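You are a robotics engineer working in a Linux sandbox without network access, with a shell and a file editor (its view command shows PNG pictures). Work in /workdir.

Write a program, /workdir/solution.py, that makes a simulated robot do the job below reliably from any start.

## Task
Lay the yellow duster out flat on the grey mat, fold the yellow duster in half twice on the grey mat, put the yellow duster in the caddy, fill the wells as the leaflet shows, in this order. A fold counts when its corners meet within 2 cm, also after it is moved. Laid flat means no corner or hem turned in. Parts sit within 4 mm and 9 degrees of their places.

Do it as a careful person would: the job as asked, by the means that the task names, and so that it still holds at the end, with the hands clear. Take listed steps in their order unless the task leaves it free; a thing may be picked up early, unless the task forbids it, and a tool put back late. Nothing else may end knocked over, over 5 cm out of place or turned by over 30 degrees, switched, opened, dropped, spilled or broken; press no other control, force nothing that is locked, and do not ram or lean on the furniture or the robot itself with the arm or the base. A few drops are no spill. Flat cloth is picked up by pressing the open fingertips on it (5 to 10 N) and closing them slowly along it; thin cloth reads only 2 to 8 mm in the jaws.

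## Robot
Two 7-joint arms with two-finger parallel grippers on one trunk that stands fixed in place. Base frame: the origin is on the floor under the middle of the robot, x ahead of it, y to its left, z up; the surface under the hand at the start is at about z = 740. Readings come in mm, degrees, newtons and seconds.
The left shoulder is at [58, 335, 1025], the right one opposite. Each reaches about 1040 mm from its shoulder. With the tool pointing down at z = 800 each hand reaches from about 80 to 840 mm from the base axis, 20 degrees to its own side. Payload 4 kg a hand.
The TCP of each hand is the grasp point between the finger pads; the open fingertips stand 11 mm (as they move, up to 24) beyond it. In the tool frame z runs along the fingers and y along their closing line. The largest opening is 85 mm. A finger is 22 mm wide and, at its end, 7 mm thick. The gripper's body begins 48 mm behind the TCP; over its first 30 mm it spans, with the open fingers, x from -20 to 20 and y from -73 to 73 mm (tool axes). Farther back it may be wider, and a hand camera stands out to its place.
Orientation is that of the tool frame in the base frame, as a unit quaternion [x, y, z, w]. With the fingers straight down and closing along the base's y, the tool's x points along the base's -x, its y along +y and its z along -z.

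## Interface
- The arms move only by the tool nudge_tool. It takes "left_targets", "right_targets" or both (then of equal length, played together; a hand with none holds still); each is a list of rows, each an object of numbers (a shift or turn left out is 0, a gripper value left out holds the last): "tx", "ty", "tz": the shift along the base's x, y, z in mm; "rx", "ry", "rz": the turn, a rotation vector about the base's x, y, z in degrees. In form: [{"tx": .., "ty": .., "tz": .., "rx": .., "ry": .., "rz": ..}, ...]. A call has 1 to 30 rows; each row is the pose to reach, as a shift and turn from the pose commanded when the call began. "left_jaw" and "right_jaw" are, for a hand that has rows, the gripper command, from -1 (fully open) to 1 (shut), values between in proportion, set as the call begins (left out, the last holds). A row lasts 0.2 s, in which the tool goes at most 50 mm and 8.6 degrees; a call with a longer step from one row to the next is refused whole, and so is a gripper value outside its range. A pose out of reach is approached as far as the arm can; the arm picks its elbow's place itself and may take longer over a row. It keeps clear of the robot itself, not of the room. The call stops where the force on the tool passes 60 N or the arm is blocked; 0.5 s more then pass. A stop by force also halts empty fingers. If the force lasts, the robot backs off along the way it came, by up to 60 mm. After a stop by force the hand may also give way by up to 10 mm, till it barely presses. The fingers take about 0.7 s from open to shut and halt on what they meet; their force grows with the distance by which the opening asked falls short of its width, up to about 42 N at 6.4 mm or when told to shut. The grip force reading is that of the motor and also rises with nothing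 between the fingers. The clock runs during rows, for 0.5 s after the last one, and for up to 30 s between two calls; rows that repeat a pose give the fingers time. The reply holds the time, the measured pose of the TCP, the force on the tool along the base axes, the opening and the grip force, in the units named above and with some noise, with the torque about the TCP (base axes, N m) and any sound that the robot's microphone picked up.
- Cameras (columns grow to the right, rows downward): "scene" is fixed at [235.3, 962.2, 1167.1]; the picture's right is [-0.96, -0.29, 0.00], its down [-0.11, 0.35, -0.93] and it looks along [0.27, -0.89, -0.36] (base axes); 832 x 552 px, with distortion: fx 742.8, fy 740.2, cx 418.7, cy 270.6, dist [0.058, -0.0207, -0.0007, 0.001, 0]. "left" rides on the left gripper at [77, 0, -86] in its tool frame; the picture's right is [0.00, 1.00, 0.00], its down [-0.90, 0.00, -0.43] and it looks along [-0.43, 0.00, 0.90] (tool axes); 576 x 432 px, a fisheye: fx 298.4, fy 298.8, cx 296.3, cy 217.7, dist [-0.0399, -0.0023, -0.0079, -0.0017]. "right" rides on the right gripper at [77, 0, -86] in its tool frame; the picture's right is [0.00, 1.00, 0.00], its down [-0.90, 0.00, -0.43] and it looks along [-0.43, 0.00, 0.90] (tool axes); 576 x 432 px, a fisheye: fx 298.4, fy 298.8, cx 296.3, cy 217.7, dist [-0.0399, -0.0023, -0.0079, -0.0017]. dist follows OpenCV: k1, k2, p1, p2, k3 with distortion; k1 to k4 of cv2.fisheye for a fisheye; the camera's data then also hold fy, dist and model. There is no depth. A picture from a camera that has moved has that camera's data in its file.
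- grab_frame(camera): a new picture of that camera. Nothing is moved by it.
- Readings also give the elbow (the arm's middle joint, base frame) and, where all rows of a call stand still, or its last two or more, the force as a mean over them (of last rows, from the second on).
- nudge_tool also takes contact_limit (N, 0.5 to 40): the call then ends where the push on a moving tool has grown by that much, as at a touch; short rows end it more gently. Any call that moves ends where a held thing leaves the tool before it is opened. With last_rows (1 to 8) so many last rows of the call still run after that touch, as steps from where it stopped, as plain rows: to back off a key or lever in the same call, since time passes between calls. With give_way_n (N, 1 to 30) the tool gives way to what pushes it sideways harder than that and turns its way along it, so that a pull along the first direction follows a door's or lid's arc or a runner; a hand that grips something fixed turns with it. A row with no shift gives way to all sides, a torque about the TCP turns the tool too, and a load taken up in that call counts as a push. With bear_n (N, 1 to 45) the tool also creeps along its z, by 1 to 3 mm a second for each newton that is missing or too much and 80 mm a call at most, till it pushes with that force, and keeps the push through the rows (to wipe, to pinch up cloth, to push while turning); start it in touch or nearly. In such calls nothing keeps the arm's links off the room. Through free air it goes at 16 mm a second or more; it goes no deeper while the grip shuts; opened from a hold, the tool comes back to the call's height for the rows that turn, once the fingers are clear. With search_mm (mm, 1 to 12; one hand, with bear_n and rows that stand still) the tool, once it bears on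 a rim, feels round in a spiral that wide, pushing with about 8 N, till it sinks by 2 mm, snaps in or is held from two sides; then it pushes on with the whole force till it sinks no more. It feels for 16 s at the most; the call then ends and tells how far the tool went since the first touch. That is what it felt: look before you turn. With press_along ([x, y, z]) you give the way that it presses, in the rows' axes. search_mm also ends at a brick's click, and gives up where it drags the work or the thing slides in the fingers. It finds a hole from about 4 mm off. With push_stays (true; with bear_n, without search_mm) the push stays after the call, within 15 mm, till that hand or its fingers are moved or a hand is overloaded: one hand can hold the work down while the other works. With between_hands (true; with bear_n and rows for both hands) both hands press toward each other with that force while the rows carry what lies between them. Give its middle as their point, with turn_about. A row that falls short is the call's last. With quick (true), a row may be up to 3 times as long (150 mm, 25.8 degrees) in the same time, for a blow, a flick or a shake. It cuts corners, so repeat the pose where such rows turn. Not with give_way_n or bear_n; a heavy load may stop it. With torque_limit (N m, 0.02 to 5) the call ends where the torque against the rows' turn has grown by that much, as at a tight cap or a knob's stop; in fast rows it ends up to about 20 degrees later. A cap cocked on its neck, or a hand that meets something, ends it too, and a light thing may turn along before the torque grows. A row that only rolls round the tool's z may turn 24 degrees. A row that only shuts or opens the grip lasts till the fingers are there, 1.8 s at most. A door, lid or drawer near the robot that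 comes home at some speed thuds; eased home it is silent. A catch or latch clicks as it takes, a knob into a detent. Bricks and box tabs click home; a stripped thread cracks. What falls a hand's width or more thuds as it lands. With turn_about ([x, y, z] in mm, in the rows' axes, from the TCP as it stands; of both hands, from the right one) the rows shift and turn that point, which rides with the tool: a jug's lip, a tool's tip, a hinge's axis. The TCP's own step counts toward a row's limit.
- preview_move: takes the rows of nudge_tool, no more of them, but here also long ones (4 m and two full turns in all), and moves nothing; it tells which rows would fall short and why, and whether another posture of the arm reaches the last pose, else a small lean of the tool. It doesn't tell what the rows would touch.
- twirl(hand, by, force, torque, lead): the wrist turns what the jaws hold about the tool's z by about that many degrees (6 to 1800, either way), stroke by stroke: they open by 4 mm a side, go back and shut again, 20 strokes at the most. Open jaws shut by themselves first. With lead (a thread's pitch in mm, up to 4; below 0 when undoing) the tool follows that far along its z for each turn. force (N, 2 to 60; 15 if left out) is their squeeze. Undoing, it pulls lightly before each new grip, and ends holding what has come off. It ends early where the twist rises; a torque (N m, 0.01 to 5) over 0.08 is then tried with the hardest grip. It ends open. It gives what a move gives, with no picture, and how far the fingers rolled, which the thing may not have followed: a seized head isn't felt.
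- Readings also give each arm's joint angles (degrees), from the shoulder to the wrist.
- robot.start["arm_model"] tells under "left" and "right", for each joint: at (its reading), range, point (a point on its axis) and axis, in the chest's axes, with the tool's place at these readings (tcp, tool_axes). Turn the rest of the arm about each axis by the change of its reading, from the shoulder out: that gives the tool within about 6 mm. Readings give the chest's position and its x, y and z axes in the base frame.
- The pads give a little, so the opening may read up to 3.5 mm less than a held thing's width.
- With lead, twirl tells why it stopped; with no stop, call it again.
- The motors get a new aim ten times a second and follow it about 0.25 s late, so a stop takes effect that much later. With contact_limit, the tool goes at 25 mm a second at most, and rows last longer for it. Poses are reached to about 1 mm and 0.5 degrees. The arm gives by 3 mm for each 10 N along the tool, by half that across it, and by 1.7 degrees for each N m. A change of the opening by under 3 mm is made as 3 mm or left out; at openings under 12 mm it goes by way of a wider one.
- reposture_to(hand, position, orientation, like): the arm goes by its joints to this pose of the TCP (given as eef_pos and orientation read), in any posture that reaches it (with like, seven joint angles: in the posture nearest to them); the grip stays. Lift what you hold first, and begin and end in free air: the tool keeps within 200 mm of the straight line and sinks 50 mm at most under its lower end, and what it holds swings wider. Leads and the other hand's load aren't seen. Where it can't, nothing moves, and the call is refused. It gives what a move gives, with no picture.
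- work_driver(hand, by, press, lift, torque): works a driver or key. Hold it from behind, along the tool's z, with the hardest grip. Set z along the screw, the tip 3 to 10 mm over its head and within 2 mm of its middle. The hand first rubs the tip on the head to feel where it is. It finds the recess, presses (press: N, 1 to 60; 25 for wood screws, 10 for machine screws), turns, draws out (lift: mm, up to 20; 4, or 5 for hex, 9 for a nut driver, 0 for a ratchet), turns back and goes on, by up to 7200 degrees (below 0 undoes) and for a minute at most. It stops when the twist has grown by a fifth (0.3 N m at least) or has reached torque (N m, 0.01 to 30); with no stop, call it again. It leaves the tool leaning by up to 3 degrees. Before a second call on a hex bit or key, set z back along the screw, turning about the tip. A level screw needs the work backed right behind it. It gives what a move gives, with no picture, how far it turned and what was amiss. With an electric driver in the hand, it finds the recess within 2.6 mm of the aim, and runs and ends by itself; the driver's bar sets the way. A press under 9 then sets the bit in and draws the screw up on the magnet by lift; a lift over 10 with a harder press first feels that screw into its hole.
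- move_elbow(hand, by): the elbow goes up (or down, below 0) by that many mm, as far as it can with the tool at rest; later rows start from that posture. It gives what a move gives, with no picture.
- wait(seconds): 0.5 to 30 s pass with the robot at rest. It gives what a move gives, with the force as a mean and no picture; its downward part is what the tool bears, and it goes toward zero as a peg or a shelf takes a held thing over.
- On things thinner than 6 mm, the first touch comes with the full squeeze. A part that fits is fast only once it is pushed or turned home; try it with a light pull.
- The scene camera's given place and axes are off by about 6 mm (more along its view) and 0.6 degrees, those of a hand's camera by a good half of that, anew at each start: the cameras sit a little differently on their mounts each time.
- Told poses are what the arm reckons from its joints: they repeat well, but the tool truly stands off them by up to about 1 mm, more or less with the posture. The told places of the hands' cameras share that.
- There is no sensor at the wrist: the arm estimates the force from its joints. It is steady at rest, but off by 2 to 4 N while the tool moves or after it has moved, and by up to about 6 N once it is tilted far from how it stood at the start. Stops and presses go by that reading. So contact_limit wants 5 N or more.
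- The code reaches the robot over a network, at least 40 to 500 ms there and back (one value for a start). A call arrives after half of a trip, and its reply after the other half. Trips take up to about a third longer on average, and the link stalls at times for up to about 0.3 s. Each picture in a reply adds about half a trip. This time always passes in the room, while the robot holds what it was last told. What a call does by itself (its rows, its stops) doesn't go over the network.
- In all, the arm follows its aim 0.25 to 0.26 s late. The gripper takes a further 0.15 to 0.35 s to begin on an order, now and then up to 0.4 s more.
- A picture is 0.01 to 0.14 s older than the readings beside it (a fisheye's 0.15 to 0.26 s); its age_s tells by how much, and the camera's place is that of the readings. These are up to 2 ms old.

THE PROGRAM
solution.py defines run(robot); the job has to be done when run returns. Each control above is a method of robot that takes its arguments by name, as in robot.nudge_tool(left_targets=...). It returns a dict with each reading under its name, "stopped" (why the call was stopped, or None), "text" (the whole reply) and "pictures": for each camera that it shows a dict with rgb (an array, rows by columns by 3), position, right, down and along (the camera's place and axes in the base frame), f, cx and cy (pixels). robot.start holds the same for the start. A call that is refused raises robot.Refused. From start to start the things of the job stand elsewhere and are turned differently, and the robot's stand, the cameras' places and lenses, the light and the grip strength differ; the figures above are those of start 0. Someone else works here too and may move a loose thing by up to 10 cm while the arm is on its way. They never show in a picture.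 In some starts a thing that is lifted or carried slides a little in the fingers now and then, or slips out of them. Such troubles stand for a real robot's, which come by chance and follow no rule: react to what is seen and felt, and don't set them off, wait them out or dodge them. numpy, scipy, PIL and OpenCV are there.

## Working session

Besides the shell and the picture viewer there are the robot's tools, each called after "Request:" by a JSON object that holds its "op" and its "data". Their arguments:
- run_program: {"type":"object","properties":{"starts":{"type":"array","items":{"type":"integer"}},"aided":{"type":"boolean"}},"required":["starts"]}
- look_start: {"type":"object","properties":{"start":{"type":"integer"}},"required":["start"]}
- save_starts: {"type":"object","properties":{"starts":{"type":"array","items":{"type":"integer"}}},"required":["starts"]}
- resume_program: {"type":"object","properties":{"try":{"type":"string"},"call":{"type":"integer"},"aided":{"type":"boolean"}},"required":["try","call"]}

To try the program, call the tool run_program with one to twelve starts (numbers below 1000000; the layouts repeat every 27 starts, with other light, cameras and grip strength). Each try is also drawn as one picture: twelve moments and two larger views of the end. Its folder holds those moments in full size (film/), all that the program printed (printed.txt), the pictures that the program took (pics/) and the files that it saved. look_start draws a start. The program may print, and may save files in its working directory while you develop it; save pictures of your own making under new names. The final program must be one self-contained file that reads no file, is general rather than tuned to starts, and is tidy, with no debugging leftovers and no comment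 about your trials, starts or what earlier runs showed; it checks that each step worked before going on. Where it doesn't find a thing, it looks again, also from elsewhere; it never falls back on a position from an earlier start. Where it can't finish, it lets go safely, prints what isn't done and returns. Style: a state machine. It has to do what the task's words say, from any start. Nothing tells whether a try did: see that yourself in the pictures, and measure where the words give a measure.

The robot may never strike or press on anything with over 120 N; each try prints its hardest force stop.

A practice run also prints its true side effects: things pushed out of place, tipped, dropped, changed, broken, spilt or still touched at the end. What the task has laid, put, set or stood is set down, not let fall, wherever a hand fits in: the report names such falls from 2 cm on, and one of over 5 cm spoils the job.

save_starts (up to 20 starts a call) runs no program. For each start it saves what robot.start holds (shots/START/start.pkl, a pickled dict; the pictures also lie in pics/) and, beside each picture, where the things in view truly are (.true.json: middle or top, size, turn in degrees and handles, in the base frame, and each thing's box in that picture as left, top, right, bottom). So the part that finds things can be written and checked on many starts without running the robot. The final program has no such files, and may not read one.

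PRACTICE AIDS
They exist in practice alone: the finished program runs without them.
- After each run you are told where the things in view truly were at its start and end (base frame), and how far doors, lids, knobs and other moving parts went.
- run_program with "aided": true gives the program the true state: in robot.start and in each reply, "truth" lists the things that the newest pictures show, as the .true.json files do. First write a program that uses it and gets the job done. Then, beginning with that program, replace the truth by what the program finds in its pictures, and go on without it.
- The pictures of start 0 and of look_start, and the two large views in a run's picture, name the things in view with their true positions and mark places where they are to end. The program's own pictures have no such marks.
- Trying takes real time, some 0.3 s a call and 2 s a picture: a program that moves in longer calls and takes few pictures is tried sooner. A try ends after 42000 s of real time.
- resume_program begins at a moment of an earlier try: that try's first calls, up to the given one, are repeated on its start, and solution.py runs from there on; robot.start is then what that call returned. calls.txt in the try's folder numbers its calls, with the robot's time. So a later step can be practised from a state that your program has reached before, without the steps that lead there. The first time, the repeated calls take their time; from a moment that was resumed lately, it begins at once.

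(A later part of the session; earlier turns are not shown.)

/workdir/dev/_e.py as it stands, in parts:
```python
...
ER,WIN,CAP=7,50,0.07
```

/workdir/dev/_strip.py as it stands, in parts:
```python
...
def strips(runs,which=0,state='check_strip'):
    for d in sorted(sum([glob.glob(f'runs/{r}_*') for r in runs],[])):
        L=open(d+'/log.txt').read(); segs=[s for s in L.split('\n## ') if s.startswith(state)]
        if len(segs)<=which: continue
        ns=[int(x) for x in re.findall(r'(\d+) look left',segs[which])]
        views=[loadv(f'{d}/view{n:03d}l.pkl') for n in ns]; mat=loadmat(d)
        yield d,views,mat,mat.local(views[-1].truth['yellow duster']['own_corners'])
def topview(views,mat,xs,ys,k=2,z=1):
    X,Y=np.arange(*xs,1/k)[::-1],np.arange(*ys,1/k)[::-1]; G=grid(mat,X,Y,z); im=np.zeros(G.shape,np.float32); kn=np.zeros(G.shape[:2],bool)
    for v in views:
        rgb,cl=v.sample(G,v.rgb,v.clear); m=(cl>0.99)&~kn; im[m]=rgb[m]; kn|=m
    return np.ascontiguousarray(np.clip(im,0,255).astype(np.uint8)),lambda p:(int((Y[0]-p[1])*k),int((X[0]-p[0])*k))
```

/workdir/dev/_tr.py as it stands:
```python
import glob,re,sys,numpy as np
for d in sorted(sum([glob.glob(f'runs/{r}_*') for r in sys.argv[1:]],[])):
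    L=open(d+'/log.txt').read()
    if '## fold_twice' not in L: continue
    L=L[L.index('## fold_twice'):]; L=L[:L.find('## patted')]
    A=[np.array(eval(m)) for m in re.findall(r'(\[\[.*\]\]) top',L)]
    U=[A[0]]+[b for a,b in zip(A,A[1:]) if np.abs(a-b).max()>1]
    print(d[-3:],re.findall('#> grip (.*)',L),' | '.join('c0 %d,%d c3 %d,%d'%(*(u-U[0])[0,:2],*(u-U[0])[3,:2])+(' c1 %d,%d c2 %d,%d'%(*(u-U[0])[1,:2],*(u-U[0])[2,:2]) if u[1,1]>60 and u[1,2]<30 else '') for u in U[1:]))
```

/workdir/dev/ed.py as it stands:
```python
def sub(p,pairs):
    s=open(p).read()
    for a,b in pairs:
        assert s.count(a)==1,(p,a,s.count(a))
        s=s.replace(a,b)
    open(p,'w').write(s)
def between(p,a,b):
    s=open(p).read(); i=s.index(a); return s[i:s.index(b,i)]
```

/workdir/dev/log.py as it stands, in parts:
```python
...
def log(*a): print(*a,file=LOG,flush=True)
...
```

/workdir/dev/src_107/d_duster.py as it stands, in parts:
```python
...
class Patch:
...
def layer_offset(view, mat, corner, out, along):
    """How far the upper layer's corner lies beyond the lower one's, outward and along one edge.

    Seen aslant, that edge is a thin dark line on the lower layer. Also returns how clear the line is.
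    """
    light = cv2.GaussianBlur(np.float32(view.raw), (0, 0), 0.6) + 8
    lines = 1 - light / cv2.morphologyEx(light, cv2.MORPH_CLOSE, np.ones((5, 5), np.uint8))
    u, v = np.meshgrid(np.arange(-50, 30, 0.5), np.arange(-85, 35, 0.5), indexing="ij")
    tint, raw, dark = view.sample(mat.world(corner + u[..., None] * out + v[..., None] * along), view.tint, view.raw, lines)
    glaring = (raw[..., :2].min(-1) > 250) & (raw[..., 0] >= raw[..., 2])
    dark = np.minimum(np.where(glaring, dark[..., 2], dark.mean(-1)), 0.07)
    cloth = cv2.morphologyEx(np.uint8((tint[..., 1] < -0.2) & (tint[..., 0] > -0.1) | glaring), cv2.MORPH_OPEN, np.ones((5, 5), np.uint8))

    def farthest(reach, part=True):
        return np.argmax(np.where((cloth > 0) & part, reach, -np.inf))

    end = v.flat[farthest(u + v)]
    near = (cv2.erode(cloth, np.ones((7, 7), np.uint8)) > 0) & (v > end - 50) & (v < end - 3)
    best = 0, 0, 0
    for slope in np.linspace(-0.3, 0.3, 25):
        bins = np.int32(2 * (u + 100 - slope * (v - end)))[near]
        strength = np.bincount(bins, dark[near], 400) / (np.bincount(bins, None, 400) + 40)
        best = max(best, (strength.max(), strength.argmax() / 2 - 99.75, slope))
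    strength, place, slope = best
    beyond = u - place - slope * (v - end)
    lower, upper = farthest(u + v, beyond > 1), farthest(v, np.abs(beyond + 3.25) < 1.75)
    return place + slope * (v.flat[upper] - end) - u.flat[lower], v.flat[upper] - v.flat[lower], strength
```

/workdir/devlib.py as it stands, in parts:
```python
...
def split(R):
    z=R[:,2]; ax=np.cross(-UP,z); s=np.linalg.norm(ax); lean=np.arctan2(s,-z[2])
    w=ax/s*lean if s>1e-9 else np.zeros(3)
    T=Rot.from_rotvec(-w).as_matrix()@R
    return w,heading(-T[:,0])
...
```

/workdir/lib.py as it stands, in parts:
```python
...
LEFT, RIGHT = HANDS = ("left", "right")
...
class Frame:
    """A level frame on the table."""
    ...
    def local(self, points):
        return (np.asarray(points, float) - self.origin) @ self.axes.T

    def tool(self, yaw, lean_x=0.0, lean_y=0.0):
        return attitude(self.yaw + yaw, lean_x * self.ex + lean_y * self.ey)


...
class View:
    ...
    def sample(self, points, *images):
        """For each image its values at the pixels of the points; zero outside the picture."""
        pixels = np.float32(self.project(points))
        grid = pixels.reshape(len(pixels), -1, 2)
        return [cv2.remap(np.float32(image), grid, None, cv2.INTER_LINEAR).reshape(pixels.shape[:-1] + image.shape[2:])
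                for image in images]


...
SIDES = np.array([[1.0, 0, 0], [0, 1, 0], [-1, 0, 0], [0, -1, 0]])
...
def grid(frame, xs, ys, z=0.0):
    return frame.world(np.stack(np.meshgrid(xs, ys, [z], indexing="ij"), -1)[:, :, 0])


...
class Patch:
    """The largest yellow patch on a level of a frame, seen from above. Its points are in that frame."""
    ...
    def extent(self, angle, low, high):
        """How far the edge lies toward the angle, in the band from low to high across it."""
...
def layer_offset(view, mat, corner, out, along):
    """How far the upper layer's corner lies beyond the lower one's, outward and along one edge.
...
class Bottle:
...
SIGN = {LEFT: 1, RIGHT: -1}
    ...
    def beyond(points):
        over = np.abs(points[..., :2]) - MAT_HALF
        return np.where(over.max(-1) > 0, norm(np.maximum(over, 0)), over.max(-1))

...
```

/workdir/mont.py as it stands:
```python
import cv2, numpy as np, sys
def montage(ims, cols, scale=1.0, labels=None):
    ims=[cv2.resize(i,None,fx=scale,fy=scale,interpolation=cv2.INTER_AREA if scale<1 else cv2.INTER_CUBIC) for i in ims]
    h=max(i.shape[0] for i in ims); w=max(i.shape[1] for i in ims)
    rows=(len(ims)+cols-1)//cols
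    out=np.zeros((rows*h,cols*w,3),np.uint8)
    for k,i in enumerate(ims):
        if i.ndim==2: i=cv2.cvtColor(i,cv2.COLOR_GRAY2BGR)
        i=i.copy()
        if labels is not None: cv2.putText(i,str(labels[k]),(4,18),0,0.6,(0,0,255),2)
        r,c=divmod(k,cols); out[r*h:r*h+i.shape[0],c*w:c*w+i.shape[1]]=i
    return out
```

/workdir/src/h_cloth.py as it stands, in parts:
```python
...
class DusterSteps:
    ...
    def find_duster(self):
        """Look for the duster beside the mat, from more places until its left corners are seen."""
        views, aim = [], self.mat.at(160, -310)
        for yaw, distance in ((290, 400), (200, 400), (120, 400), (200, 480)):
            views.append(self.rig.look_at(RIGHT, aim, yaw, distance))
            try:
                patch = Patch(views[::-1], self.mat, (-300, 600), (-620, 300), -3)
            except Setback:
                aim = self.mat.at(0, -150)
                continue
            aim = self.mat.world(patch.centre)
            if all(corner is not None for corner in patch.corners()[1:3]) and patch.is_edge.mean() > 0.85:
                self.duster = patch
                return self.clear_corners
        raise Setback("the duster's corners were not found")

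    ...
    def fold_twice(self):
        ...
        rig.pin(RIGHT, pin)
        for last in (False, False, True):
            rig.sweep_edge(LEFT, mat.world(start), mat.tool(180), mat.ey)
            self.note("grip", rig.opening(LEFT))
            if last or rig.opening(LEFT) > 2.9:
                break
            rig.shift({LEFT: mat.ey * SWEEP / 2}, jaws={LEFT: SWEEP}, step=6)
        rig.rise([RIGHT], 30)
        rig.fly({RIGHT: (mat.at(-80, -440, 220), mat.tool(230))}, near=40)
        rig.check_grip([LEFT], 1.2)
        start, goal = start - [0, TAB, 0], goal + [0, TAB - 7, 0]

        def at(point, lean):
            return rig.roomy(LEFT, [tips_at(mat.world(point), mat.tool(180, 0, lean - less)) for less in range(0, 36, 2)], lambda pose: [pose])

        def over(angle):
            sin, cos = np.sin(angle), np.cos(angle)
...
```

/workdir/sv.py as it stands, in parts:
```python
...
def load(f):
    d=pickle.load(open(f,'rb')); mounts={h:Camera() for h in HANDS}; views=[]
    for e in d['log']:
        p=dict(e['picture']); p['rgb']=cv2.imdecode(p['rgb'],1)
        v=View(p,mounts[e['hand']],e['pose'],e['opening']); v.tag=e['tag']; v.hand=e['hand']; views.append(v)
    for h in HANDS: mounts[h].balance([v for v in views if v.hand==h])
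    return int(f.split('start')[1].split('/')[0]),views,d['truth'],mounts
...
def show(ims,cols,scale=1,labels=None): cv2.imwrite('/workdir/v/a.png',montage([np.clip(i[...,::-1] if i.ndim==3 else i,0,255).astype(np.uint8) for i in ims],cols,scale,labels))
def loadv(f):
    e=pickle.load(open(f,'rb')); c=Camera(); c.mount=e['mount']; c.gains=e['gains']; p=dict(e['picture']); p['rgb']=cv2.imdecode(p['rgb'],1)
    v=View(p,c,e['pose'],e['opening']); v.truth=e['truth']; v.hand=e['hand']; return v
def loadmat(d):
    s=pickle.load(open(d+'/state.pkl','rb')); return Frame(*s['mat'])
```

```bash
cd /workdir; python - <<'E'
exec(open('dev/ed.py').read())
sub('src/h_cloth.py',[('mat.at(-80, -440, 220), mat.tool(230)','mat.at(0, -350, 250), mat.tool(230)'),('(120, 400), (200, 480)','(150, 400), (200, 480)')])
E
grep -n "##\|#>\|look" runs/115_start446/log.txt | cut -c1-200 | sed -n 20,70p; cat sv.py; cat dev/_d.py; cat dev/_strip.py
```

```text
67:58 look left [[155, -167, 1], [142, 131, 1], [-152, 132, 10], [-147, -168, 1]] top 10 open 1.00
69:60 look left [[155, -167, 1], [142, 131, 1], [-152, 132, 10], [-147, -168, 1]] top 10 open 1.00
70:#> [293. 293. 299. 299.] [8. 3. 4. 7.] 0.942
71:## stretch 60 [[155, -167, 1], [142, 131, 1], [-152, 132, 10], [-147, -168, 1]] top 10 open 1.00
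77:## check_flat 65 [[168, -146, 1], [152, 152, 1], [-147, 146, 4], [-135, -154, 1]] top 4 open 1.00
80:68 look left [[168, -146, 1], [152, 152, 1], [-147, 146, 4], [-135, -154, 1]] top 4 open 1.00
82:70 look left [[168, -146, 1], [152, 152, 1], [-147, 146, 4], [-135, -154, 1]] top 4 open 1.00
84:72 look left [[168, -146, 1], [152, 152, 1], [-147, 146, 4], [-135, -154, 1]] top 4 open 1.00
85:#> [297. 298. 298. 299.] [9. 4. 4. 8.] 0.943
86:## fold_once 72 [[168, -146, 1], [152, 152, 1], [-147, 146, 4], [-135, -154, 1]] top 4 open 1.00
104:#> lost ['left'] 0.0 2.1
122:#> lost [] 2.1 2.1
129:## check_strip 112 [[-22, -157, 1], [-23, 142, 1], [-46, 160, 1], [-21, -137, 1]] top 15 open 0.53
132:115 look left [[-22, -157, 1], [-23, 142, 1], [-46, 160, 1], [-21, -137, 1]] top 15 open 0.53
134:117 look left [[-22, -157, 1], [-23, 142, 1], [-46, 160, 1], [-21, -137, 1]] top 15 open 0.53
136:119 look left [[-22, -157, 1], [-23, 142, 1], [-46, 160, 1], [-21, -137, 1]] top 15 open 0.53
138:121 look left [[-22, -157, 1], [-23, 142, 1], [-46, 160, 1], [-21, -137, 1]] top 15 open 0.53
139:122 look right [[-22, -157, 1], [-23, 142, 1], [-46, 160, 1], [-21, -137, 1]] top 15 open 0.53
140:#> strip 0 -1 1
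141:## fold_twice 122 [[-22, -157, 1], [-23, 142, 1], [-46, 160, 1], [-21, -137, 1]] top 15 open 0.53
159:140 look left [[-21, -157, 1], [-42, 137, 1], [-79, 147, 1], [-20, -137, 2]] top 21 open 0.48
160:#> pin [-2.  0.  7.]
161:#> grip 2.9
174:153 look left [[-21, -157, 1], [-46, 135, 4], [-74, 150, 1], [-20, -137, 2]] top 31 open 0.49
175:#> pin [-3. -0.  7.]
176:#> grip 10.4
184:## smooth_packet 160 [[-21, -157, 1], [-27, -148, 9], [-51, -152, 16], [-20, -137, 1]] top 23 open 0.27
187:163 look left [[-21, -157, 1], [-27, -148, 9], [-51, -152, 16], [-20, -137, 1]] top 23 open 0.27
188:#> packet [153. 153.] -1
196:171 look right [[-21, -157, 1], [-27, -149, 9], [-50, -154, 10], [-20, -137, 1]] top 22 open 0.27
197:## patted [[-21, -157, 1], [-27, -149, 9], [-50, -154, 10], [-20, -137, 1]] top 22 open 0.27
204:## stow 177 [[-21, -158, 1], [-27, -149, 9], [-50, -159, 4], [-20, -137, 1]] top 18 open 0.27
207:180 look left [[-21, -158, 1], [-27, -149, 9], [-50, -159, 4], [-20, -137, 1]] top 18 open 0.27
208:#> packet [154. 153.] 0
210:182 look left [[-21, -158, 1], [-27, -149, 9], [-50, -159, 4], [-20, -137, 1]] top 18 open 0.27
212:184 look left [[-21, -158, 1], [-27, -149, 9], [-50, -159, 4], [-20, -137, 1]] top 18 open 0.27
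224:#> grip 2.1
230:## check_stowed 200 [[17, 239, 3], [12, 250, 11], [-5, 247, 11], [18, 254, 3]] top 20 open 0.27
232:202 look left [[17, 239, 3], [12, 250, 11], [-5, 247, 11], [18, 254, 3]] top 20 open 0.27
233:#> stowed [153. 158.] [-4.  6.  8.] [83. 85.]
234:#> slid 14
235:## end 202 [[17, 239, 3], [12, 250, 11], [-5, 247, 11], [18, 254, 3]] top 20 open 0.27
import glob,pickle,cv2,numpy as np
from lib import *
from mont import montage
np.set_printoptions(precision=2,suppress=True,linewidth=170)
def surveys(): return sorted(glob.glob('/workdir/runs/*/survey.pkl'),key=lambda f:int(f.split('start')[1].split('/')[0])%27)
def load(f):
    d=pickle.load(open(f,'rb')); mounts={h:Camera() for h in HANDS}; views=[]
    for e in d['log']:
        p=dict(e['picture']); p['rgb']=cv2.imdecode(p['rgb'],1)
        v=View(p,mounts[e['hand']],e['pose'],e['opening']); v.tag=e['tag']; v.hand=e['hand']; views.append(v)
    for h in HANDS: mounts[h].balance([v for v in views if v.hand==h])
    return int(f.split('start')[1].split('/')[0]),views,d['truth'],mounts
def tframe(T,name='grey mat',z=744):
    t=T[name]; return Frame([*t['centre'][:2],z],wrap(t['yaw']+90))
def show(ims,cols,scale=1,labels=None): cv2.imwrite('/workdir/v/a.png',montage([np.clip(i[...,::-1] if i.ndim==3 else i,0,255).astype(np.uint8) for i in ims],cols,scale,labels))
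def loadv(f):
    e=pickle.load(open(f,'rb')); c=Camera(); c.mount=e['mount']; c.gains=e['gains']; p=dict(e['picture']); p['rgb']=cv2.imdecode(p['rgb'],1)
    v=View(p,c,e['pose'],e['opening']); v.truth=e['truth']; v.hand=e['hand']; return v
def loadmat(d):
    s=pickle.load(open(d+'/state.pkl','rb')); return Frame(*s['mat'])
exec(open('dev/_cv.py').read())
def ridge(v):
    g=cv2.GaussianBlur(np.float32(v.raw[...,:2]).mean(-1),(0,0),0.6)
    return 1-(g+8)/(cv2.morphologyEx(g,cv2.MORPH_CLOSE,np.ones((5,5),np.uint8))+8)
def strip_views():
    out=[]
    for d in sorted(glob.glob('runs/097_*')+glob.glob('runs/102_*')):
        vs=seg_views(d,'check_strip')
        vs=[v for v in vs if v.pose[1][2,2]>-0.9]
        if vs: mat=loadmat(d)
        out+=[(d[5:8]+d[-4:],mat,v) for v in vs]
    return out
def rect(v,mat,centre,r=45,k=3,z=3,img=None):
    xs=np.arange(-r,r,1/k); g=grid(mat,centre[0]+xs,centre[1]+xs,z)
    return v.sample(g,v.raw if img is None else img)[0]
from sv import *
import re
def strips(runs,which=0,state='check_strip'):
    for d in sorted(sum([glob.glob(f'runs/{r}_*') for r in runs],[])):
        L=open(d+'/log.txt').read(); segs=[s for s in L.split('\n## ') if s.startswith(state)]
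        if len(segs)<=which: continue
        ns=[int(x) for x in re.findall(r'(\d+) look left',segs[which])]
        views=[loadv(f'{d}/view{n:03d}l.pkl') for n in ns]; mat=loadmat(d)
        yield d,views,mat,mat.local(views[-1].truth['yellow duster']['own_corners'])
def topview(views,mat,xs,ys,k=2,z=1):
    X,Y=np.arange(*xs,1/k)[::-1],np.arange(*ys,1/k)[::-1]; G=grid(mat,X,Y,z); im=np.zeros(G.shape,np.float32); kn=np.zeros(G.shape[:2],bool)
    for v in views:
        rgb,cl=v.sample(G,v.rgb,v.clear); m=(cl>0.99)&~kn; im[m]=rgb[m]; kn|=m
    return np.ascontiguousarray(np.clip(im,0,255).astype(np.uint8)),lambda p:(int((Y[0]-p[1])*k),int((X[0]-p[0])*k))
```

```bash
cd /workdir; python - <<'E'
from sv import *
exec(open('dev/_strip.py').read())
d='runs/115_start446'; mat=loadmat(d)
v=loadv(d+'/view121l.pkl'); r=loadv(d+'/view122r.pkl')
views=[loadv(d+'/view%03dl.pkl'%n) for n in (115,117,119)]
im,pt=topview(views,mat,(-200,50),(-200,200),k=2)
def rect(v,mat,centre,r=70,k=4,z=3):
    xs=np.arange(-r,r,1/k); g=grid(mat,centre[0]-xs,centre[1]-xs,z)
    return v.sample(g,v.raw)[0]
show([im,v.raw,rect(v,mat,(-35,135))],3)
patch=Patch(views,mat,(-300,300),(-300,300)); hem=patch.extent(0,-100,100); ends=patch.outline[patch.outline[:,0]>hem-45,1]
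e=np.array([hem,np.percentile(ends,97),2.5]); print(e,layer_offset(v,mat,e,SIDES[1],SIDES[0]))
E
```

```text
[-24.5 159.    2.5] (np.float64(-1.2375000000000007), np.float64(0.5), np.float64(0.03585363091545159))
```

View /workdir/v/a.png

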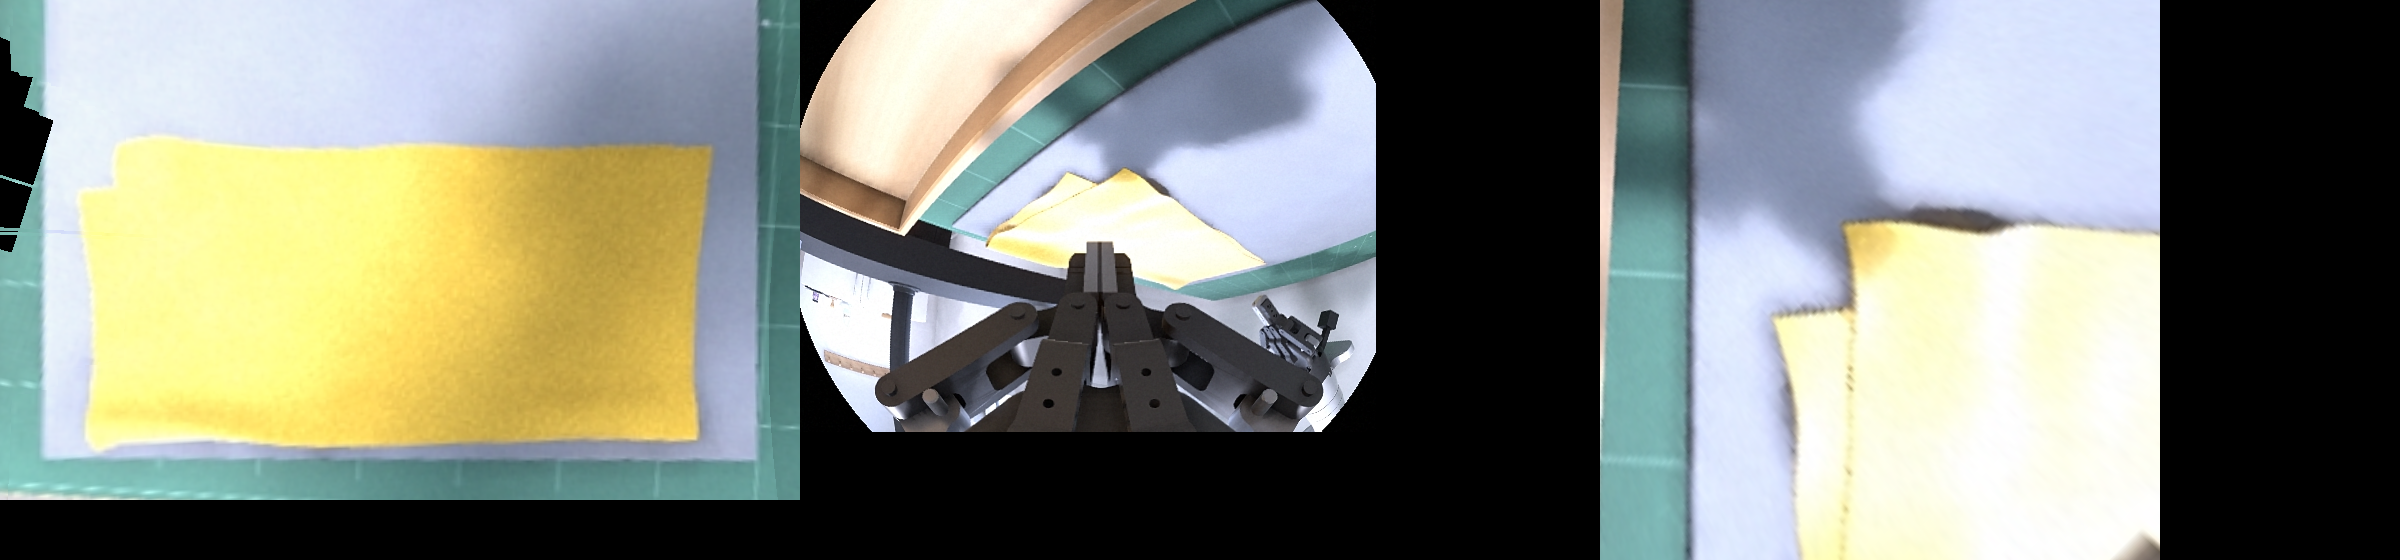

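```bash
cd /workdir; cat > dev/_lo.py <<'E'
from sv import *
import re,os
def cases(runs):
    out=[]
    for d in sorted(sum([glob.glob(f'runs/{r}_*') for r in runs],[])):
        L=open(d+'/log.txt').read(); mat=loadmat(d)
        for seg in [s for s in L.split('\n## ') if s.startswith('check_strip') and '#> strip' in s]:
            ns=[int(x) for x in re.findall(r'(\d+) look left',seg)]; nr=[int(x) for x in re.findall(r'(\d+) look right',seg)]
            if len(ns)<2 or not nr: continue
            try: views=[loadv(f'{d}/view{n:03d}l.pkl') for n in ns]; r=loadv(f'{d}/view{nr[0]:03d}r.pkl')
            except FileNotFoundError: continue
            c=mat.local(views[-1].truth['yellow duster']['own_corners'])
            patch=Patch(views[:-1],mat,(-300,300),(-300,300))
            hem=patch.extent(0,-100,100); e=patch.outline[patch.outline[:,0]>hem-45,1]
            ends={h:np.array([hem,np.percentile(e,50+47*SIGN[h]),2.5]) for h in HANDS}
            out.append(dict(d=d,n=ns[-1],nr=nr[0],c=c,ends=ends,outline=patch.outline,mat=(mat.origin,mat.yaw)))
    return out
if __name__=='__main__':
    pickle.dump(cases(['103','107','114','115']),open('dev/strips.pkl','wb'))
E
PYTHONPATH=. python dev/_lo.py; python - <<'E'
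from sv import *
C=pickle.load(open('dev/strips.pkl','rb')); print(len(C))
for k in C:
    mat=Frame(*k['mat']); c=k['c']; v=loadv(k['d']+'/view%03dl.pkl'%k['n']); r=loadv(k['d']+'/view%03dr.pkl'%k['nr'])
    y,x,cl=layer_offset(v,mat,k['ends'][LEFT],SIDES[1],SIDES[0]); rx,ry,rc=layer_offset(r,mat,k['ends'][RIGHT],SIDES[0],SIDES[3])
    a,b=(c[1]-c[2])[:2],(c[0]-c[3])[:2]
    bad=np.abs(a-[x,y]).max()>4
    print(k['d'][5:8],k['d'][-3:],'L true',a.round(),'seen %d %d %.3f'%(x,y,cl),'BAD' if bad else '   ','| R true',b.round(),'seen %d %d %.3f'%(rx,-ry,rc),'span %d'%(k['ends'][LEFT][1]-k['ends'][RIGHT][1]))
E
```

```text
Traceback (most recent call last):
  File "/workdir/dev/_lo.py", line 1, in <module>
    from sv import *
  File "/workdir/sv.py", line 1, in <module>
    import glob,pickle,cv2,numpy as np
ModuleNotFoundError: No module named 'cv2'
Traceback (most recent call last):
  File "<stdin>", line 2, in <module>
FileNotFoundError: [Errno 2] No such file or directory: 'dev/strips.pkl'
```

```bash
cd /workdir; python - <<'E'
exec(open('dev/_lo.py').read())
C=pickle.load(open('dev/strips.pkl','rb')); print(len(C))
for k in C:
    mat=Frame(*k['mat']); c=k['c']; v=loadv(k['d']+'/view%03dl.pkl'%k['n']); r=loadv(k['d']+'/view%03dr.pkl'%k['nr'])
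    y,x,cl=layer_offset(v,mat,k['ends'][LEFT],SIDES[1],SIDES[0]); rx,ry,rc=layer_offset(r,mat,k['ends'][RIGHT],SIDES[0],SIDES[3])
    a,b=(c[1]-c[2])[:2],(c[0]-c[3])[:2]
    bad=np.abs(a-[x,y]).max()>4
    print(k['d'][5:8],k['d'][-3:],'L %3d %3d'%tuple(a),'seen %3d %3d %.3f'%(x,y,cl),'BAD' if bad else '   ','| R %3d %3d'%tuple(b),'seen %3d %3d %.3f'%(rx,-ry,rc),'span %d'%(k['ends'][LEFT][1]-k['ends'][RIGHT][1]))
E
```

```text
114
103 399 L  31 -25 seen  28 -25 0.036     | R   5 -34 seen  -1   0 0.010 span 319
103 399 L  -6  -4 seen   0  -9 0.042 BAD | R   0 -11 seen   1 -12 0.041 span 300
103 399 L  -6  -6 seen   0 -10 0.044 BAD | R  -5 -13 seen   0  -2 0.045 span 302
103 400 L   0  -8 seen   1 -12 0.042 BAD | R   1 -15 seen   0 -17 0.042 span 302
103 400 L  -3  -5 seen  -1 -10 0.036 BAD | R  -6 -13 seen   0  -3 0.045 span 300
103 401 L   7  -9 seen   5 -11 0.041     | R   6 -12 seen   2 -33 0.026 span 307
103 401 L   1  -9 seen   1 -11 0.034     | R  -3 -10 seen  -2 -11 0.046 span 305
103 401 L   2  -1 seen  28   6 0.034 BAD | R  11  -1 seen -32   3 0.008 span 296
103 401 L -26 -15 seen -73 -51 0.016 BAD | R  -3 -11 seen  -2 -13 0.045 span 307
103 401 L  51  13 seen   0 -18 0.007 BAD | R  -9  23 seen  -8   0 0.033 span 306
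103 401 L  46   9 seen   0 -19 0.008 BAD | R -10  22 seen -10   0 0.033 span 304
103 401 L  42   7 seen   0 -19 0.007 BAD | R -10  22 seen -12   0 0.035 span 302
103 401 L  37   4 seen  36   7 0.015     | R -10  21 seen -28  43 0.036 span 295
103 402 L  21 -16 seen  21 -16 0.039     | R   4 -16 seen   2 -30 0.023 span 311
103 402 L  -4  -8 seen   0  -9 0.045 BAD | R  -4  -5 seen  -3  -5 0.047 span 304
103 403 L   4  -7 seen   1 -11 0.043     | R   4 -11 seen  -1   0 0.027 span 302
103 403 L   2  -8 seen   0 -13 0.043 BAD | R  -6 -14 seen   0  -3 0.045 span 304
103 404 L  17 -18 seen  17 -19 0.047     | R   0 -15 seen   1 -16 0.041 span 311
103 404 L  -2  -7 seen   1  -8 0.036     | R   0  -2 seen   0  -1 0.047 span 299
103 405 L   9  -9 seen   0  -1 0.046 BAD | R   4 -13 seen   3 -29 0.031 span 307
103 405 L  12 -20 seen  14 -19 0.049     | R  -5 -23 seen  -1   0 0.039 span 316
103 405 L  -4  -8 seen   0 -10 0.046 BAD | R  -8 -11 seen  -9 -11 0.045 span 304
103 406 L   5  -9 seen   6  -8 0.034     | R   3 -12 seen   0  -8 0.029 span 305
103 406 L   0 -11 seen   1 -10 0.037     | R  -1 -13 seen  -1 -13 0.045 span 306
103 407 L   8 -10 seen   7 -11 0.045     | R   4 -17 seen   3 -38 0.017 span 305
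103 407 L   0 -10 seen   0 -12 0.045     | R  -6 -15 seen   0  -3 0.043 span 304
103 408 L  28 -19 seen  27 -19 0.037     | R   6 -21 seen  -2   0 0.005 span 315
103 408 L  -3  -9 seen   0 -12 0.027 BAD | R  -1  -6 seen   0  -6 0.045 span 301
103 408 L  -5  -6 seen   0  -8 0.026 BAD | R  -3  -7 seen  -2  -6 0.047 span 301
103 408 L -15  -1 seen  24   4 0.014 BAD | R   1  -1 seen   1 -12 0.035 span 294
103 408 L  -6 -11 seen   0 -11 0.021 BAD | R  -7 -14 seen   0 -12 0.042 span 308
103 408 L  -4 -11 seen   1 -12 0.028 BAD | R -12 -13 seen  -1   0 0.043 span 306
103 409 L   2  -2 seen   0  -3 0.034     | R   3  -9 seen   2 -30 0.023 span 299
103 409 L   4 -10 seen   5 -14 0.039 BAD | R  -9 -17 seen  -7 -16 0.043 span 307
103 409 L  -1  -3 seen  -1  -8 0.034 BAD | R  -5 -10 seen  -4 -10 0.046 span 301
103 410 L  23 -18 seen   0  -1 0.039 BAD | R   1 -18 seen   1 -18 0.042 span 314
103 410 L  23 -27 seen  22 -27 0.041     | R  -6 -26 seen  -5 -26 0.037 span 322
103 410 L  -4  -4 seen   0  -7 0.043 BAD | R  -1  -3 seen  -1  -3 0.045 span 301
107 411 L  -1 -23 seen   2 -23 0.028     | R -25 -27 seen -23 -39 0.037 span 317
107 411 L  -7  -8 seen   2 -43 0.015 BAD | R  -2  -9 seen  -1  -9 0.046 span 302
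107 411 L  -4 -16 seen   1 -16 0.025 BAD | R  -8 -18 seen   0  -2 0.042 span 310
107 411 L  -6 -10 seen   1  -9 0.022 BAD | R -11 -13 seen  -3 -14 0.044 span 305
107 412 L   5  -3 seen   3  -5 0.049     | R   4 -12 seen   1 -22 0.036 span 302
107 412 L   3  -8 seen   2  -9 0.049     | R  -3 -16 seen  -2 -15 0.044 span 305
107 413 L   3  -3 seen   3  -8 0.046 BAD | R   5 -16 seen   5 -34 0.028 span 301
107 413 L   1  -7 seen   0 -10 0.046     | R  -6 -19 seen  -4 -19 0.042 span 305
107 414 L   5  -5 seen   3  -7 0.045     | R   3 -14 seen   2 -25 0.033 span 303
107 414 L   2  -9 seen   0 -11 0.045     | R  -6 -18 seen  -4 -19 0.042 span 306
107 415 L  10  -8 seen   9  -8 0.041     | R   3 -15 seen   0  -3 0.039 span 304
107 415 L   0  -8 seen   0  -8 0.045     | R  -1 -13 seen  -1 -15 0.044 span 305
107 416 L   9  -5 seen   8  -7 0.036     | R   7  -8 seen  -1   0 0.009 span 302
107 416 L   0  -9 seen   0 -10 0.046     | R  -5 -10 seen  -5 -11 0.046 span 304
107 417 L  -3   4 seen   0  -1 0.009 BAD | R   3 -10 seen  -1  -8 0.035 span 298
107 417 L  -7  -5 seen   0  -8 0.030 BAD | R  -1 -17 seen   0 -16 0.037 span 304
107 417 L  -6  -7 seen   0  -9 0.035 BAD | R  -5 -20 seen   2 -19 0.034 span 305
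107 417 L   0 -12 seen   0 -14 0.045     | R -13 -27 seen   0  -3 0.037 span 308
107 418 L   5  -1 seen   3  -6 0.040 BAD | R   2 -10 seen   0  -3 0.037 span 300
107 423 L   4  -6 seen   2  -9 0.048     | R   6  -9 seen   5 -39 0.016 span 303
107 423 L   1  -8 seen   0 -12 0.047     | R  -4 -12 seen  -4 -10 0.046 span 306
107 428 L  -1  -1 seen   0  -4 0.040     | R   6 -11 seen   0  -6 0.010 span 300
107 428 L   1  -9 seen   0 -12 0.047     | R  -6 -17 seen  -4 -18 0.039 span 308
107 433 L  15 -19 seen  15 -17 0.046     | R   4 -21 seen   4 -38 0.015 span 315
107 433 L  -1 -14 seen   1 -13 0.044     | R  -3 -14 seen  -2 -14 0.044 span 308
107 435 L  19 -20 seen  20 -21 0.049     | R   8 -20 seen  -3   0 0.009 span 317
107 435 L  -2  -9 seen   0 -11 0.049     | R   1  -6 seen   0 -11 0.044 span 305
107 435 L  -4  -9 seen   0 -10 0.047 BAD | R  -2  -6 seen  -2  -6 0.048 span 304
114 401 L   6  -8 seen   6  -9 0.043     | R   2 -14 seen   1 -28 0.033 span 306
114 401 L   0  -5 seen   0  -8 0.035     | R  -4 -12 seen  -2 -12 0.046 span 303
114 408 L   3  -2 seen   2  -5 0.033     | R   4 -10 seen   1 -28 0.021 span 299
114 408 L   1  -5 seen   0  -8 0.036     | R  -7 -14 seen  -7 -14 0.045 span 303
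114 411 L   7 -10 seen   7 -11 0.025     | R   5 -13 seen   3 -28 0.034 span 306
114 411 L   0  -6 seen   1  -7 0.019     | R  -1  -8 seen   0  -8 0.047 span 301
114 411 L  -2  -6 seen   0  -7 0.024     | R  -2  -8 seen  -3  -8 0.047 span 303
114 412 L   1   0 seen   0  -2 0.037     | R   7  -3 seen  -3   0 0.006 span 297
114 412 L   2  -7 seen   1  -9 0.049     | R  -5 -11 seen  -5 -10 0.046 span 305
114 413 L   4   0 seen   2  -2 0.038     | R   6  -7 seen   2 -38 0.019 span 298
114 413 L   4  -6 seen   1 -10 0.049     | R  -5 -14 seen   0  -5 0.045 span 303
114 414 L   5  -9 seen   3 -10 0.042     | R   5 -15 seen   0  -2 0.021 span 306
114 414 L   0  -8 seen   0  -7 0.038     | R  -3 -13 seen  -1 -13 0.045 span 303
114 415 L   5  -6 seen   6  -4 0.044     | R   7  -9 seen   6 -39 0.019 span 302
114 415 L   0  -8 seen   0  -8 0.046     | R  -5 -12 seen  -6 -11 0.046 span 305
114 416 L   6  -9 seen   5 -11 0.048     | R   2 -16 seen   0  -3 0.033 span 304
114 416 L   0  -4 seen   0  -6 0.032     | R  -1 -11 seen  -1 -11 0.046 span 300
114 418 L  27 -19 seen  25 -20 0.040     | R   4 -18 seen   5 -42 0.010 span 314
114 418 L  -4  -3 seen   0  -7 0.042 BAD | R  -4  -3 seen  -3  -3 0.048 span 298
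114 423 L   5 -12 seen   4 -12 0.047     | R   3 -16 seen   1 -28 0.033 span 307
114 423 L   0  -9 seen   0 -10 0.048     | R  -3 -13 seen  -3 -11 0.046 span 304
114 433 L   3  -5 seen   1  -8 0.049     | R   8 -12 seen -14   2 0.009 span 303
114 433 L   1  -6 seen   0  -9 0.046     | R   0 -11 seen   0 -12 0.045 span 303
114 433 L   0  -6 seen   0 -10 0.046     | R  -3 -11 seen  -1 -12 0.045 span 303
114 435 L   0   4 seen  -2 -20 0.008 BAD | R   8  -9 seen -24   1 0.007 span 297
114 435 L  -1  -5 seen   0  -9 0.046 BAD | R  -5 -18 seen  -1   0 0.043 span 301
115 401 L   1  -4 seen   1  -5 0.033     | R   2 -15 seen   1 -23 0.035 span 302
115 414 L  10 -14 seen  10 -13 0.034     | R   3 -14 seen   2 -21 0.039 span 309
115 414 L  -2  -6 seen   1  -6 0.026     | R   3  -4 seen   2 -17 0.038 span 301
115 418 L  13  -7 seen  11 -10 0.043     | R   2 -10 seen   1 -28 0.032 span 304
115 418 L   0  -1 seen   0  -5 0.038 BAD | R   1  -3 seen   0 -11 0.044 span 299
115 423 L   3  -5 seen   0  -9 0.048     | R   5 -11 seen   3 -32 0.030 span 301
115 423 L   2  -3 seen   0  -7 0.043     | R   1  -9 seen   0 -13 0.045 span 299
115 432 L   3   0 seen   1  -3 0.030     | R   4 -10 seen   3 -32 0.022 span 299
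115 432 L   2  -2 seen   0  -6 0.044     | R  -3 -13 seen  -3 -12 0.045 span 301
115 438 L   0  -5 seen   0  -6 0.049     | R   7  -9 seen   0 -10 0.013 span 300
115 438 L   0  -6 seen   0  -8 0.049     | R   1 -10 seen   0 -11 0.044 span 301
115 443 L   5  -8 seen   4  -9 0.045     | R  11 -13 seen -37   6 0.007 span 306
115 443 L   0  -6 seen   0  -8 0.047     | R   5 -11 seen   1 -23 0.037 span 303
115 446 L  23 -18 seen   0  -1 0.036 BAD | R  -1 -19 seen   0 -20 0.035 span 313
115 449 L   0   0 seen   0  -1 0.031     | R   5 -13 seen   0  -3 0.013 span 297
115 449 L   0  -4 seen   0  -6 0.045     | R  -2 -18 seen   0 -19 0.040 span 302
115 453 L   2 -12 seen   0 -11 0.045     | R   6 -12 seen   2 -38 0.021 span 306
115 453 L   0  -9 seen   0 -11 0.048     | R   1  -9 seen   0 -17 0.043 span 303
115 453 L  -1  -4 seen  -1  -5 0.041     | R   5  -4 seen   1 -30 0.031 span 299
115 454 L   2  -6 seen   1  -7 0.049     | R   1 -16 seen   2 -22 0.039 span 300
115 458 L   3  -9 seen   1 -11 0.042     | R   1 -13 seen   2 -25 0.036 span 304
115 458 L   1  -4 seen   0  -7 0.039     | R   1  -9 seen   1 -19 0.041 span 299
```

```bash
cd /workdir; python - <<'E'
exec(open('dev/ed.py').read())
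sub('src/d_duster.py',[("    lower, upper = farthest(u + v, beyond > 1), farthest(v, np.abs(beyond + 3.25) < 1.75)\n",
"    shown = beyond.flat[farthest(beyond, v > end - 45)]\n    lower, upper = farthest(u + v, beyond > shown / 2), farthest(v, np.abs(beyond + 3.25) < 1.75)\n")])
E
python build.py; python - <<'E'
from sv import *
C=pickle.load(open('dev/strips.pkl','rb')); EL=[];ER=[]
for k in C:
    mat=Frame(*k['mat']); c=k['c']; v=loadv(k['d']+'/view%03dl.pkl'%k['n']); r=loadv(k['d']+'/view%03dr.pkl'%k['nr'])
    y,x,cl=layer_offset(v,mat,k['ends'][LEFT],SIDES[1],SIDES[0]); rx,ry,rc=layer_offset(r,mat,k['ends'][RIGHT],SIDES[0],SIDES[3])
    a,b=(c[1]-c[2])[:2],(c[0]-c[3])[:2]
    bad=abs(a[1]-y-2)>4 or abs(max(a[0],0)-x)>4; rbad=(rc>0.028 and abs(rx-min(b[0],0))>3.5) or (rc<=0.028 and b[0]<1)
    if bad or rbad: print(k['d'][5:8],k['d'][-3:],'L %3d %3d'%tuple(a),'seen %3d %3d %.3f'%(x,y,cl),'BAD' if bad else '   ','| R %3d %3d'%tuple(b),'seen %3d %3d %.3f'%(rx,-ry,rc),'BAD' if rbad else '','span %d'%(k['ends'][LEFT][1]-k['ends'][RIGHT][1]))
    else: EL.append([a[1],y,b[1],k['ends'][LEFT][1]-k['ends'][RIGHT][1],-ry,rc,b[0],rx])
EL=np.array(EL); print(np.polyfit(EL[:,1],EL[:,0],1),np.std(EL[:,0]-EL[:,1]),np.polyfit(EL[:,3],EL[:,0],1),np.std(EL[:,0]+EL[:,3]))
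g=EL[:,5]>0.042; print((EL[g,2]-EL[g,4]).round())
E
```

```text
103 401 L   2  -1 seen  31   6 0.034 BAD | R  11  -1 seen -32   3 0.008  span 296
103 401 L -26 -15 seen -73 -51 0.016 BAD | R  -3 -11 seen  -4 -18 0.045  span 307
103 401 L  51  13 seen   0 -18 0.007 BAD | R  -9  23 seen  -8   0 0.033  span 306
103 401 L  46   9 seen   0 -19 0.008 BAD | R -10  22 seen -10   0 0.033  span 304
103 401 L  42   7 seen   0 -19 0.007 BAD | R -10  22 seen -12   0 0.035  span 302
103 401 L  37   4 seen  36   7 0.015 BAD | R -10  21 seen -28  43 0.036 BAD span 295
103 408 L -15  -1 seen  28   4 0.014 BAD | R   1  -1 seen   0 -23 0.035  span 294
103 408 L  -4 -11 seen   1 -12 0.028     | R -12 -13 seen  -8 -18 0.043 BAD span 306
107 411 L  -7  -8 seen   2 -43 0.015 BAD | R  -2  -9 seen  -3 -15 0.046  span 302
107 433 L  15 -19 seen  15 -17 0.046 BAD | R   4 -21 seen   4 -38 0.015  span 315
114 435 L   0   4 seen  -2 -20 0.008 BAD | R   8  -9 seen -24   1 0.007  span 297
115 423 L   3  -5 seen   0  -9 0.048     | R   5 -11 seen   3 -34 0.030 BAD span 301
[1.1  2.89] 1.609615422023032 [ -1.07 317.92] 1.611758162940269
[ 2.  0.  5.  5. -1. 16. -0.  6.  3. 13. 10.  5. -1. -0. 11.  3.  7. -0.  0.  7.  0. -2.  1. 17.  7.  1. -0.  8.  1. -1. -1.  7. -1. 10.  7. -2. 12.  6.  2. 22. 11. -1.
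 10. 18.]
```

```bash
cd /workdir; ./f3.sh 115; python dev/_tr.py 115 2>/dev/null || python - <<'E'
import sys; sys.argv=['x','115']
exec(open('dev/_tr.py').read())
E
```

```text
401  |   3,-15   2, -4 w3.3 3.7 |   3,-16   5,-13   2, -6 z16 =18 |   3,-16   5,-14   1,-13 z 9 =16 |   3,-16   5,-14   1,-13 z 9 =16 |   4,-11   4, -2  -1,  0 z10 =15
414  |   3, -5  -2, -6 w3.9 2.4 |   4,-10  -3,-10   0,  4 z21 =25 |   4,-12  -3,-13  -1, -7 z 7 =13 |   4,-12  -3,-13  -1, -7 z 7 =13 |   5, -8  -2, -3   0,  3 z12 =16
418  |   1, -4  -1, -1 w2.4 2.8 2.8 2.4 |   3, -6  -4,-13  -6,  3 z17 =21 |   3, -6  -3,-14  -5, -5 z12 =15 |   3, -6  -3,-14  -5, -5 z12 =15 |   7, -5  -1, -5  -4,  2 z11 =16
423  |   1,-10   2, -4 w3.6 2.7 |   2,-13  -3, -7  -5,  0 z19 =24 |   2,-13  -3, -9  -5, -8 z10 =13 |   2,-13  -3, -9  -5, -8 z10 =13 |   6, -8   1,  1  -1,  3 z13 =18
432  |  -4,-13   2, -3 w3.6 2.9 |  -3,-15   0,-12  -2, -4 z18 =21 |  -3,-15   1,-14  -3,-12 z10 =15 |  -3,-15   1,-14  -3,-12 z10 =15 |   1,-10   3, -2  -2,  1 z13 =17
438  |   1,-10   0, -6 w3.2 2.4 |   1,-13   2,-10   1, -3 z16 =18 |   1,-13   3,-11   1, -9 z11 =14 |   1,-13   3,-11   1, -9 z11 =14 |   2,-11   2, -2   0,  0 z13 =17
443  |   6,-11   1, -6 w4.3 2.7 |   8,-15   3,-14   2, -6 z16 =19 |   8,-15   2,-15   2,-14 z 8 =17 |   8,-15   2,-15   2,-14 z 8 =17 |   7, -7   0,  0  -1,  3 z12 =17
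446  |  -1,-20  23,-18 w2.9 10.4 2.1 |  -1,-20  -7,-11 -31,-15 z15 =37 |  -1,-21  -7,-12 -30,-22 z 3 =37 |  -1,-21  -7,-12 -30,-22 z 3 =37 |  -1,-15  -6, -4 -23, -7 z 8 =25
449  |  -3,-19   1, -4 w3.2 2.6 |  -2,-22  -5,-20  -4, -7 z19 =24 |  -2,-22  -5,-21  -4,-16 z 7 =22 |  -2,-22  -5,-21  -4,-16 z 7 =22 |   1,-17  -4,-19  -7,-17 z 7 =19
453  |   6, -4  -1, -5 w3.2 2.3 |   7, -7   3, -4   3,  1 z17 =18 |   7, -8   4, -6   2, -6 z10 =11 |   7, -8   4, -6   2, -6 z10 =11 |   8, -6   4,  4   2,  3 z11 =15
454  |   1,-16   3, -6 w3.2 2.8 |   2,-17   2,-15   0,-12 z12 =17 |   1,-18   1,-16  -3,-17 z 9 =19 |   1,-18   1,-16  -3,-17 z 9 =19 |   5, -8   4,  0   0,  1 z14 =16
458  |   2,-10   1, -5 w3.3 3.6 |   2,-11   0, -7   1,  1 z19 =22 |   2,-12   3, -9   2, -7 z11 =13 |   2,-12   3, -9   2, -7 z11 =13 |   4, -6   4,  3   2,  5 z12 =16
401 ['3.3'] c0 0,0 c3 0,0 c1 -12,-7 c2 -20,-2 | c0 0,-1 c3 0,0 | c0 0,-1 c3 0,0
414 ['3.9'] c0 1,0 c3 0,-1 c1 -17,-8 c2 -21,-5 | c0 1,-6 c3 0,-1 | c0 1,-6 c3 1,-1
418 ['2.4', '2.8', '2.8'] c0 0,0 c3 0,0 c1 -21,-8 c2 -31,-12 | c0 0,0 c3 1,0 c1 -22,-6 c2 -28,-8 | c0 1,1 c3 1,0 c1 -24,-7 c2 -24,-3 | c0 3,-2 c3 1,0 | c0 3,-2 c3 1,0
423 ['3.6'] c0 0,-1 c3 0,-1 c1 -17,-10 c2 -24,-7 | c0 1,-3 c3 0,0 | c0 1,-3 c3 0,0
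432 ['3.6'] c0 1,0 c3 1,0 c1 -15,-3 c2 -20,1 | c0 2,-2 c3 1,0 | c0 2,-2 c3 1,0
438 ['3.2'] c0 0,0 c3 1,0 c1 -14,-4 c2 -20,-1 | c0 1,-3 c3 1,0 | c0 1,-3 c3 1,0
443 ['4.3'] c0 0,0 c3 1,0 c1 -17,-5 c2 -20,-3 | c0 3,-4 c3 1,0 | c0 3,-4 c3 1,0
446 ['2.9', '10.4'] c0 1,0 c3 1,0 c1 -19,-5 c2 -33,-13 | c0 1,0 c3 1,0 c1 -23,-7 c2 -28,-10 | c0 1,0 c3 1,0 | c0 1,0 c3 1,0
449 ['3.2'] c0 0,-1 c3 1,0 c1 -10,-6 c2 -19,1 | c0 2,-3 c3 1,0 | c0 2,-3 c3 1,0
453 ['3.2'] c0 1,-1 c3 0,-1 c1 -13,-8 c2 -19,-4 | c0 1,-4 c3 0,-1 | c0 1,-4 c3 0,-1
454 ['3.2'] c0 0,0 c3 -1,-1 c1 -19,-7 c2 -27,-5 | c0 0,-2 c3 -1,-1 | c0 0,-2 c3 -1,-1
458 ['3.3'] c0 0,0 c3 0,-1 c1 -25,-4 c2 -20,-2 | c0 0,-2 c3 0,-1 | c0 0,-2 c3 0,-1
```

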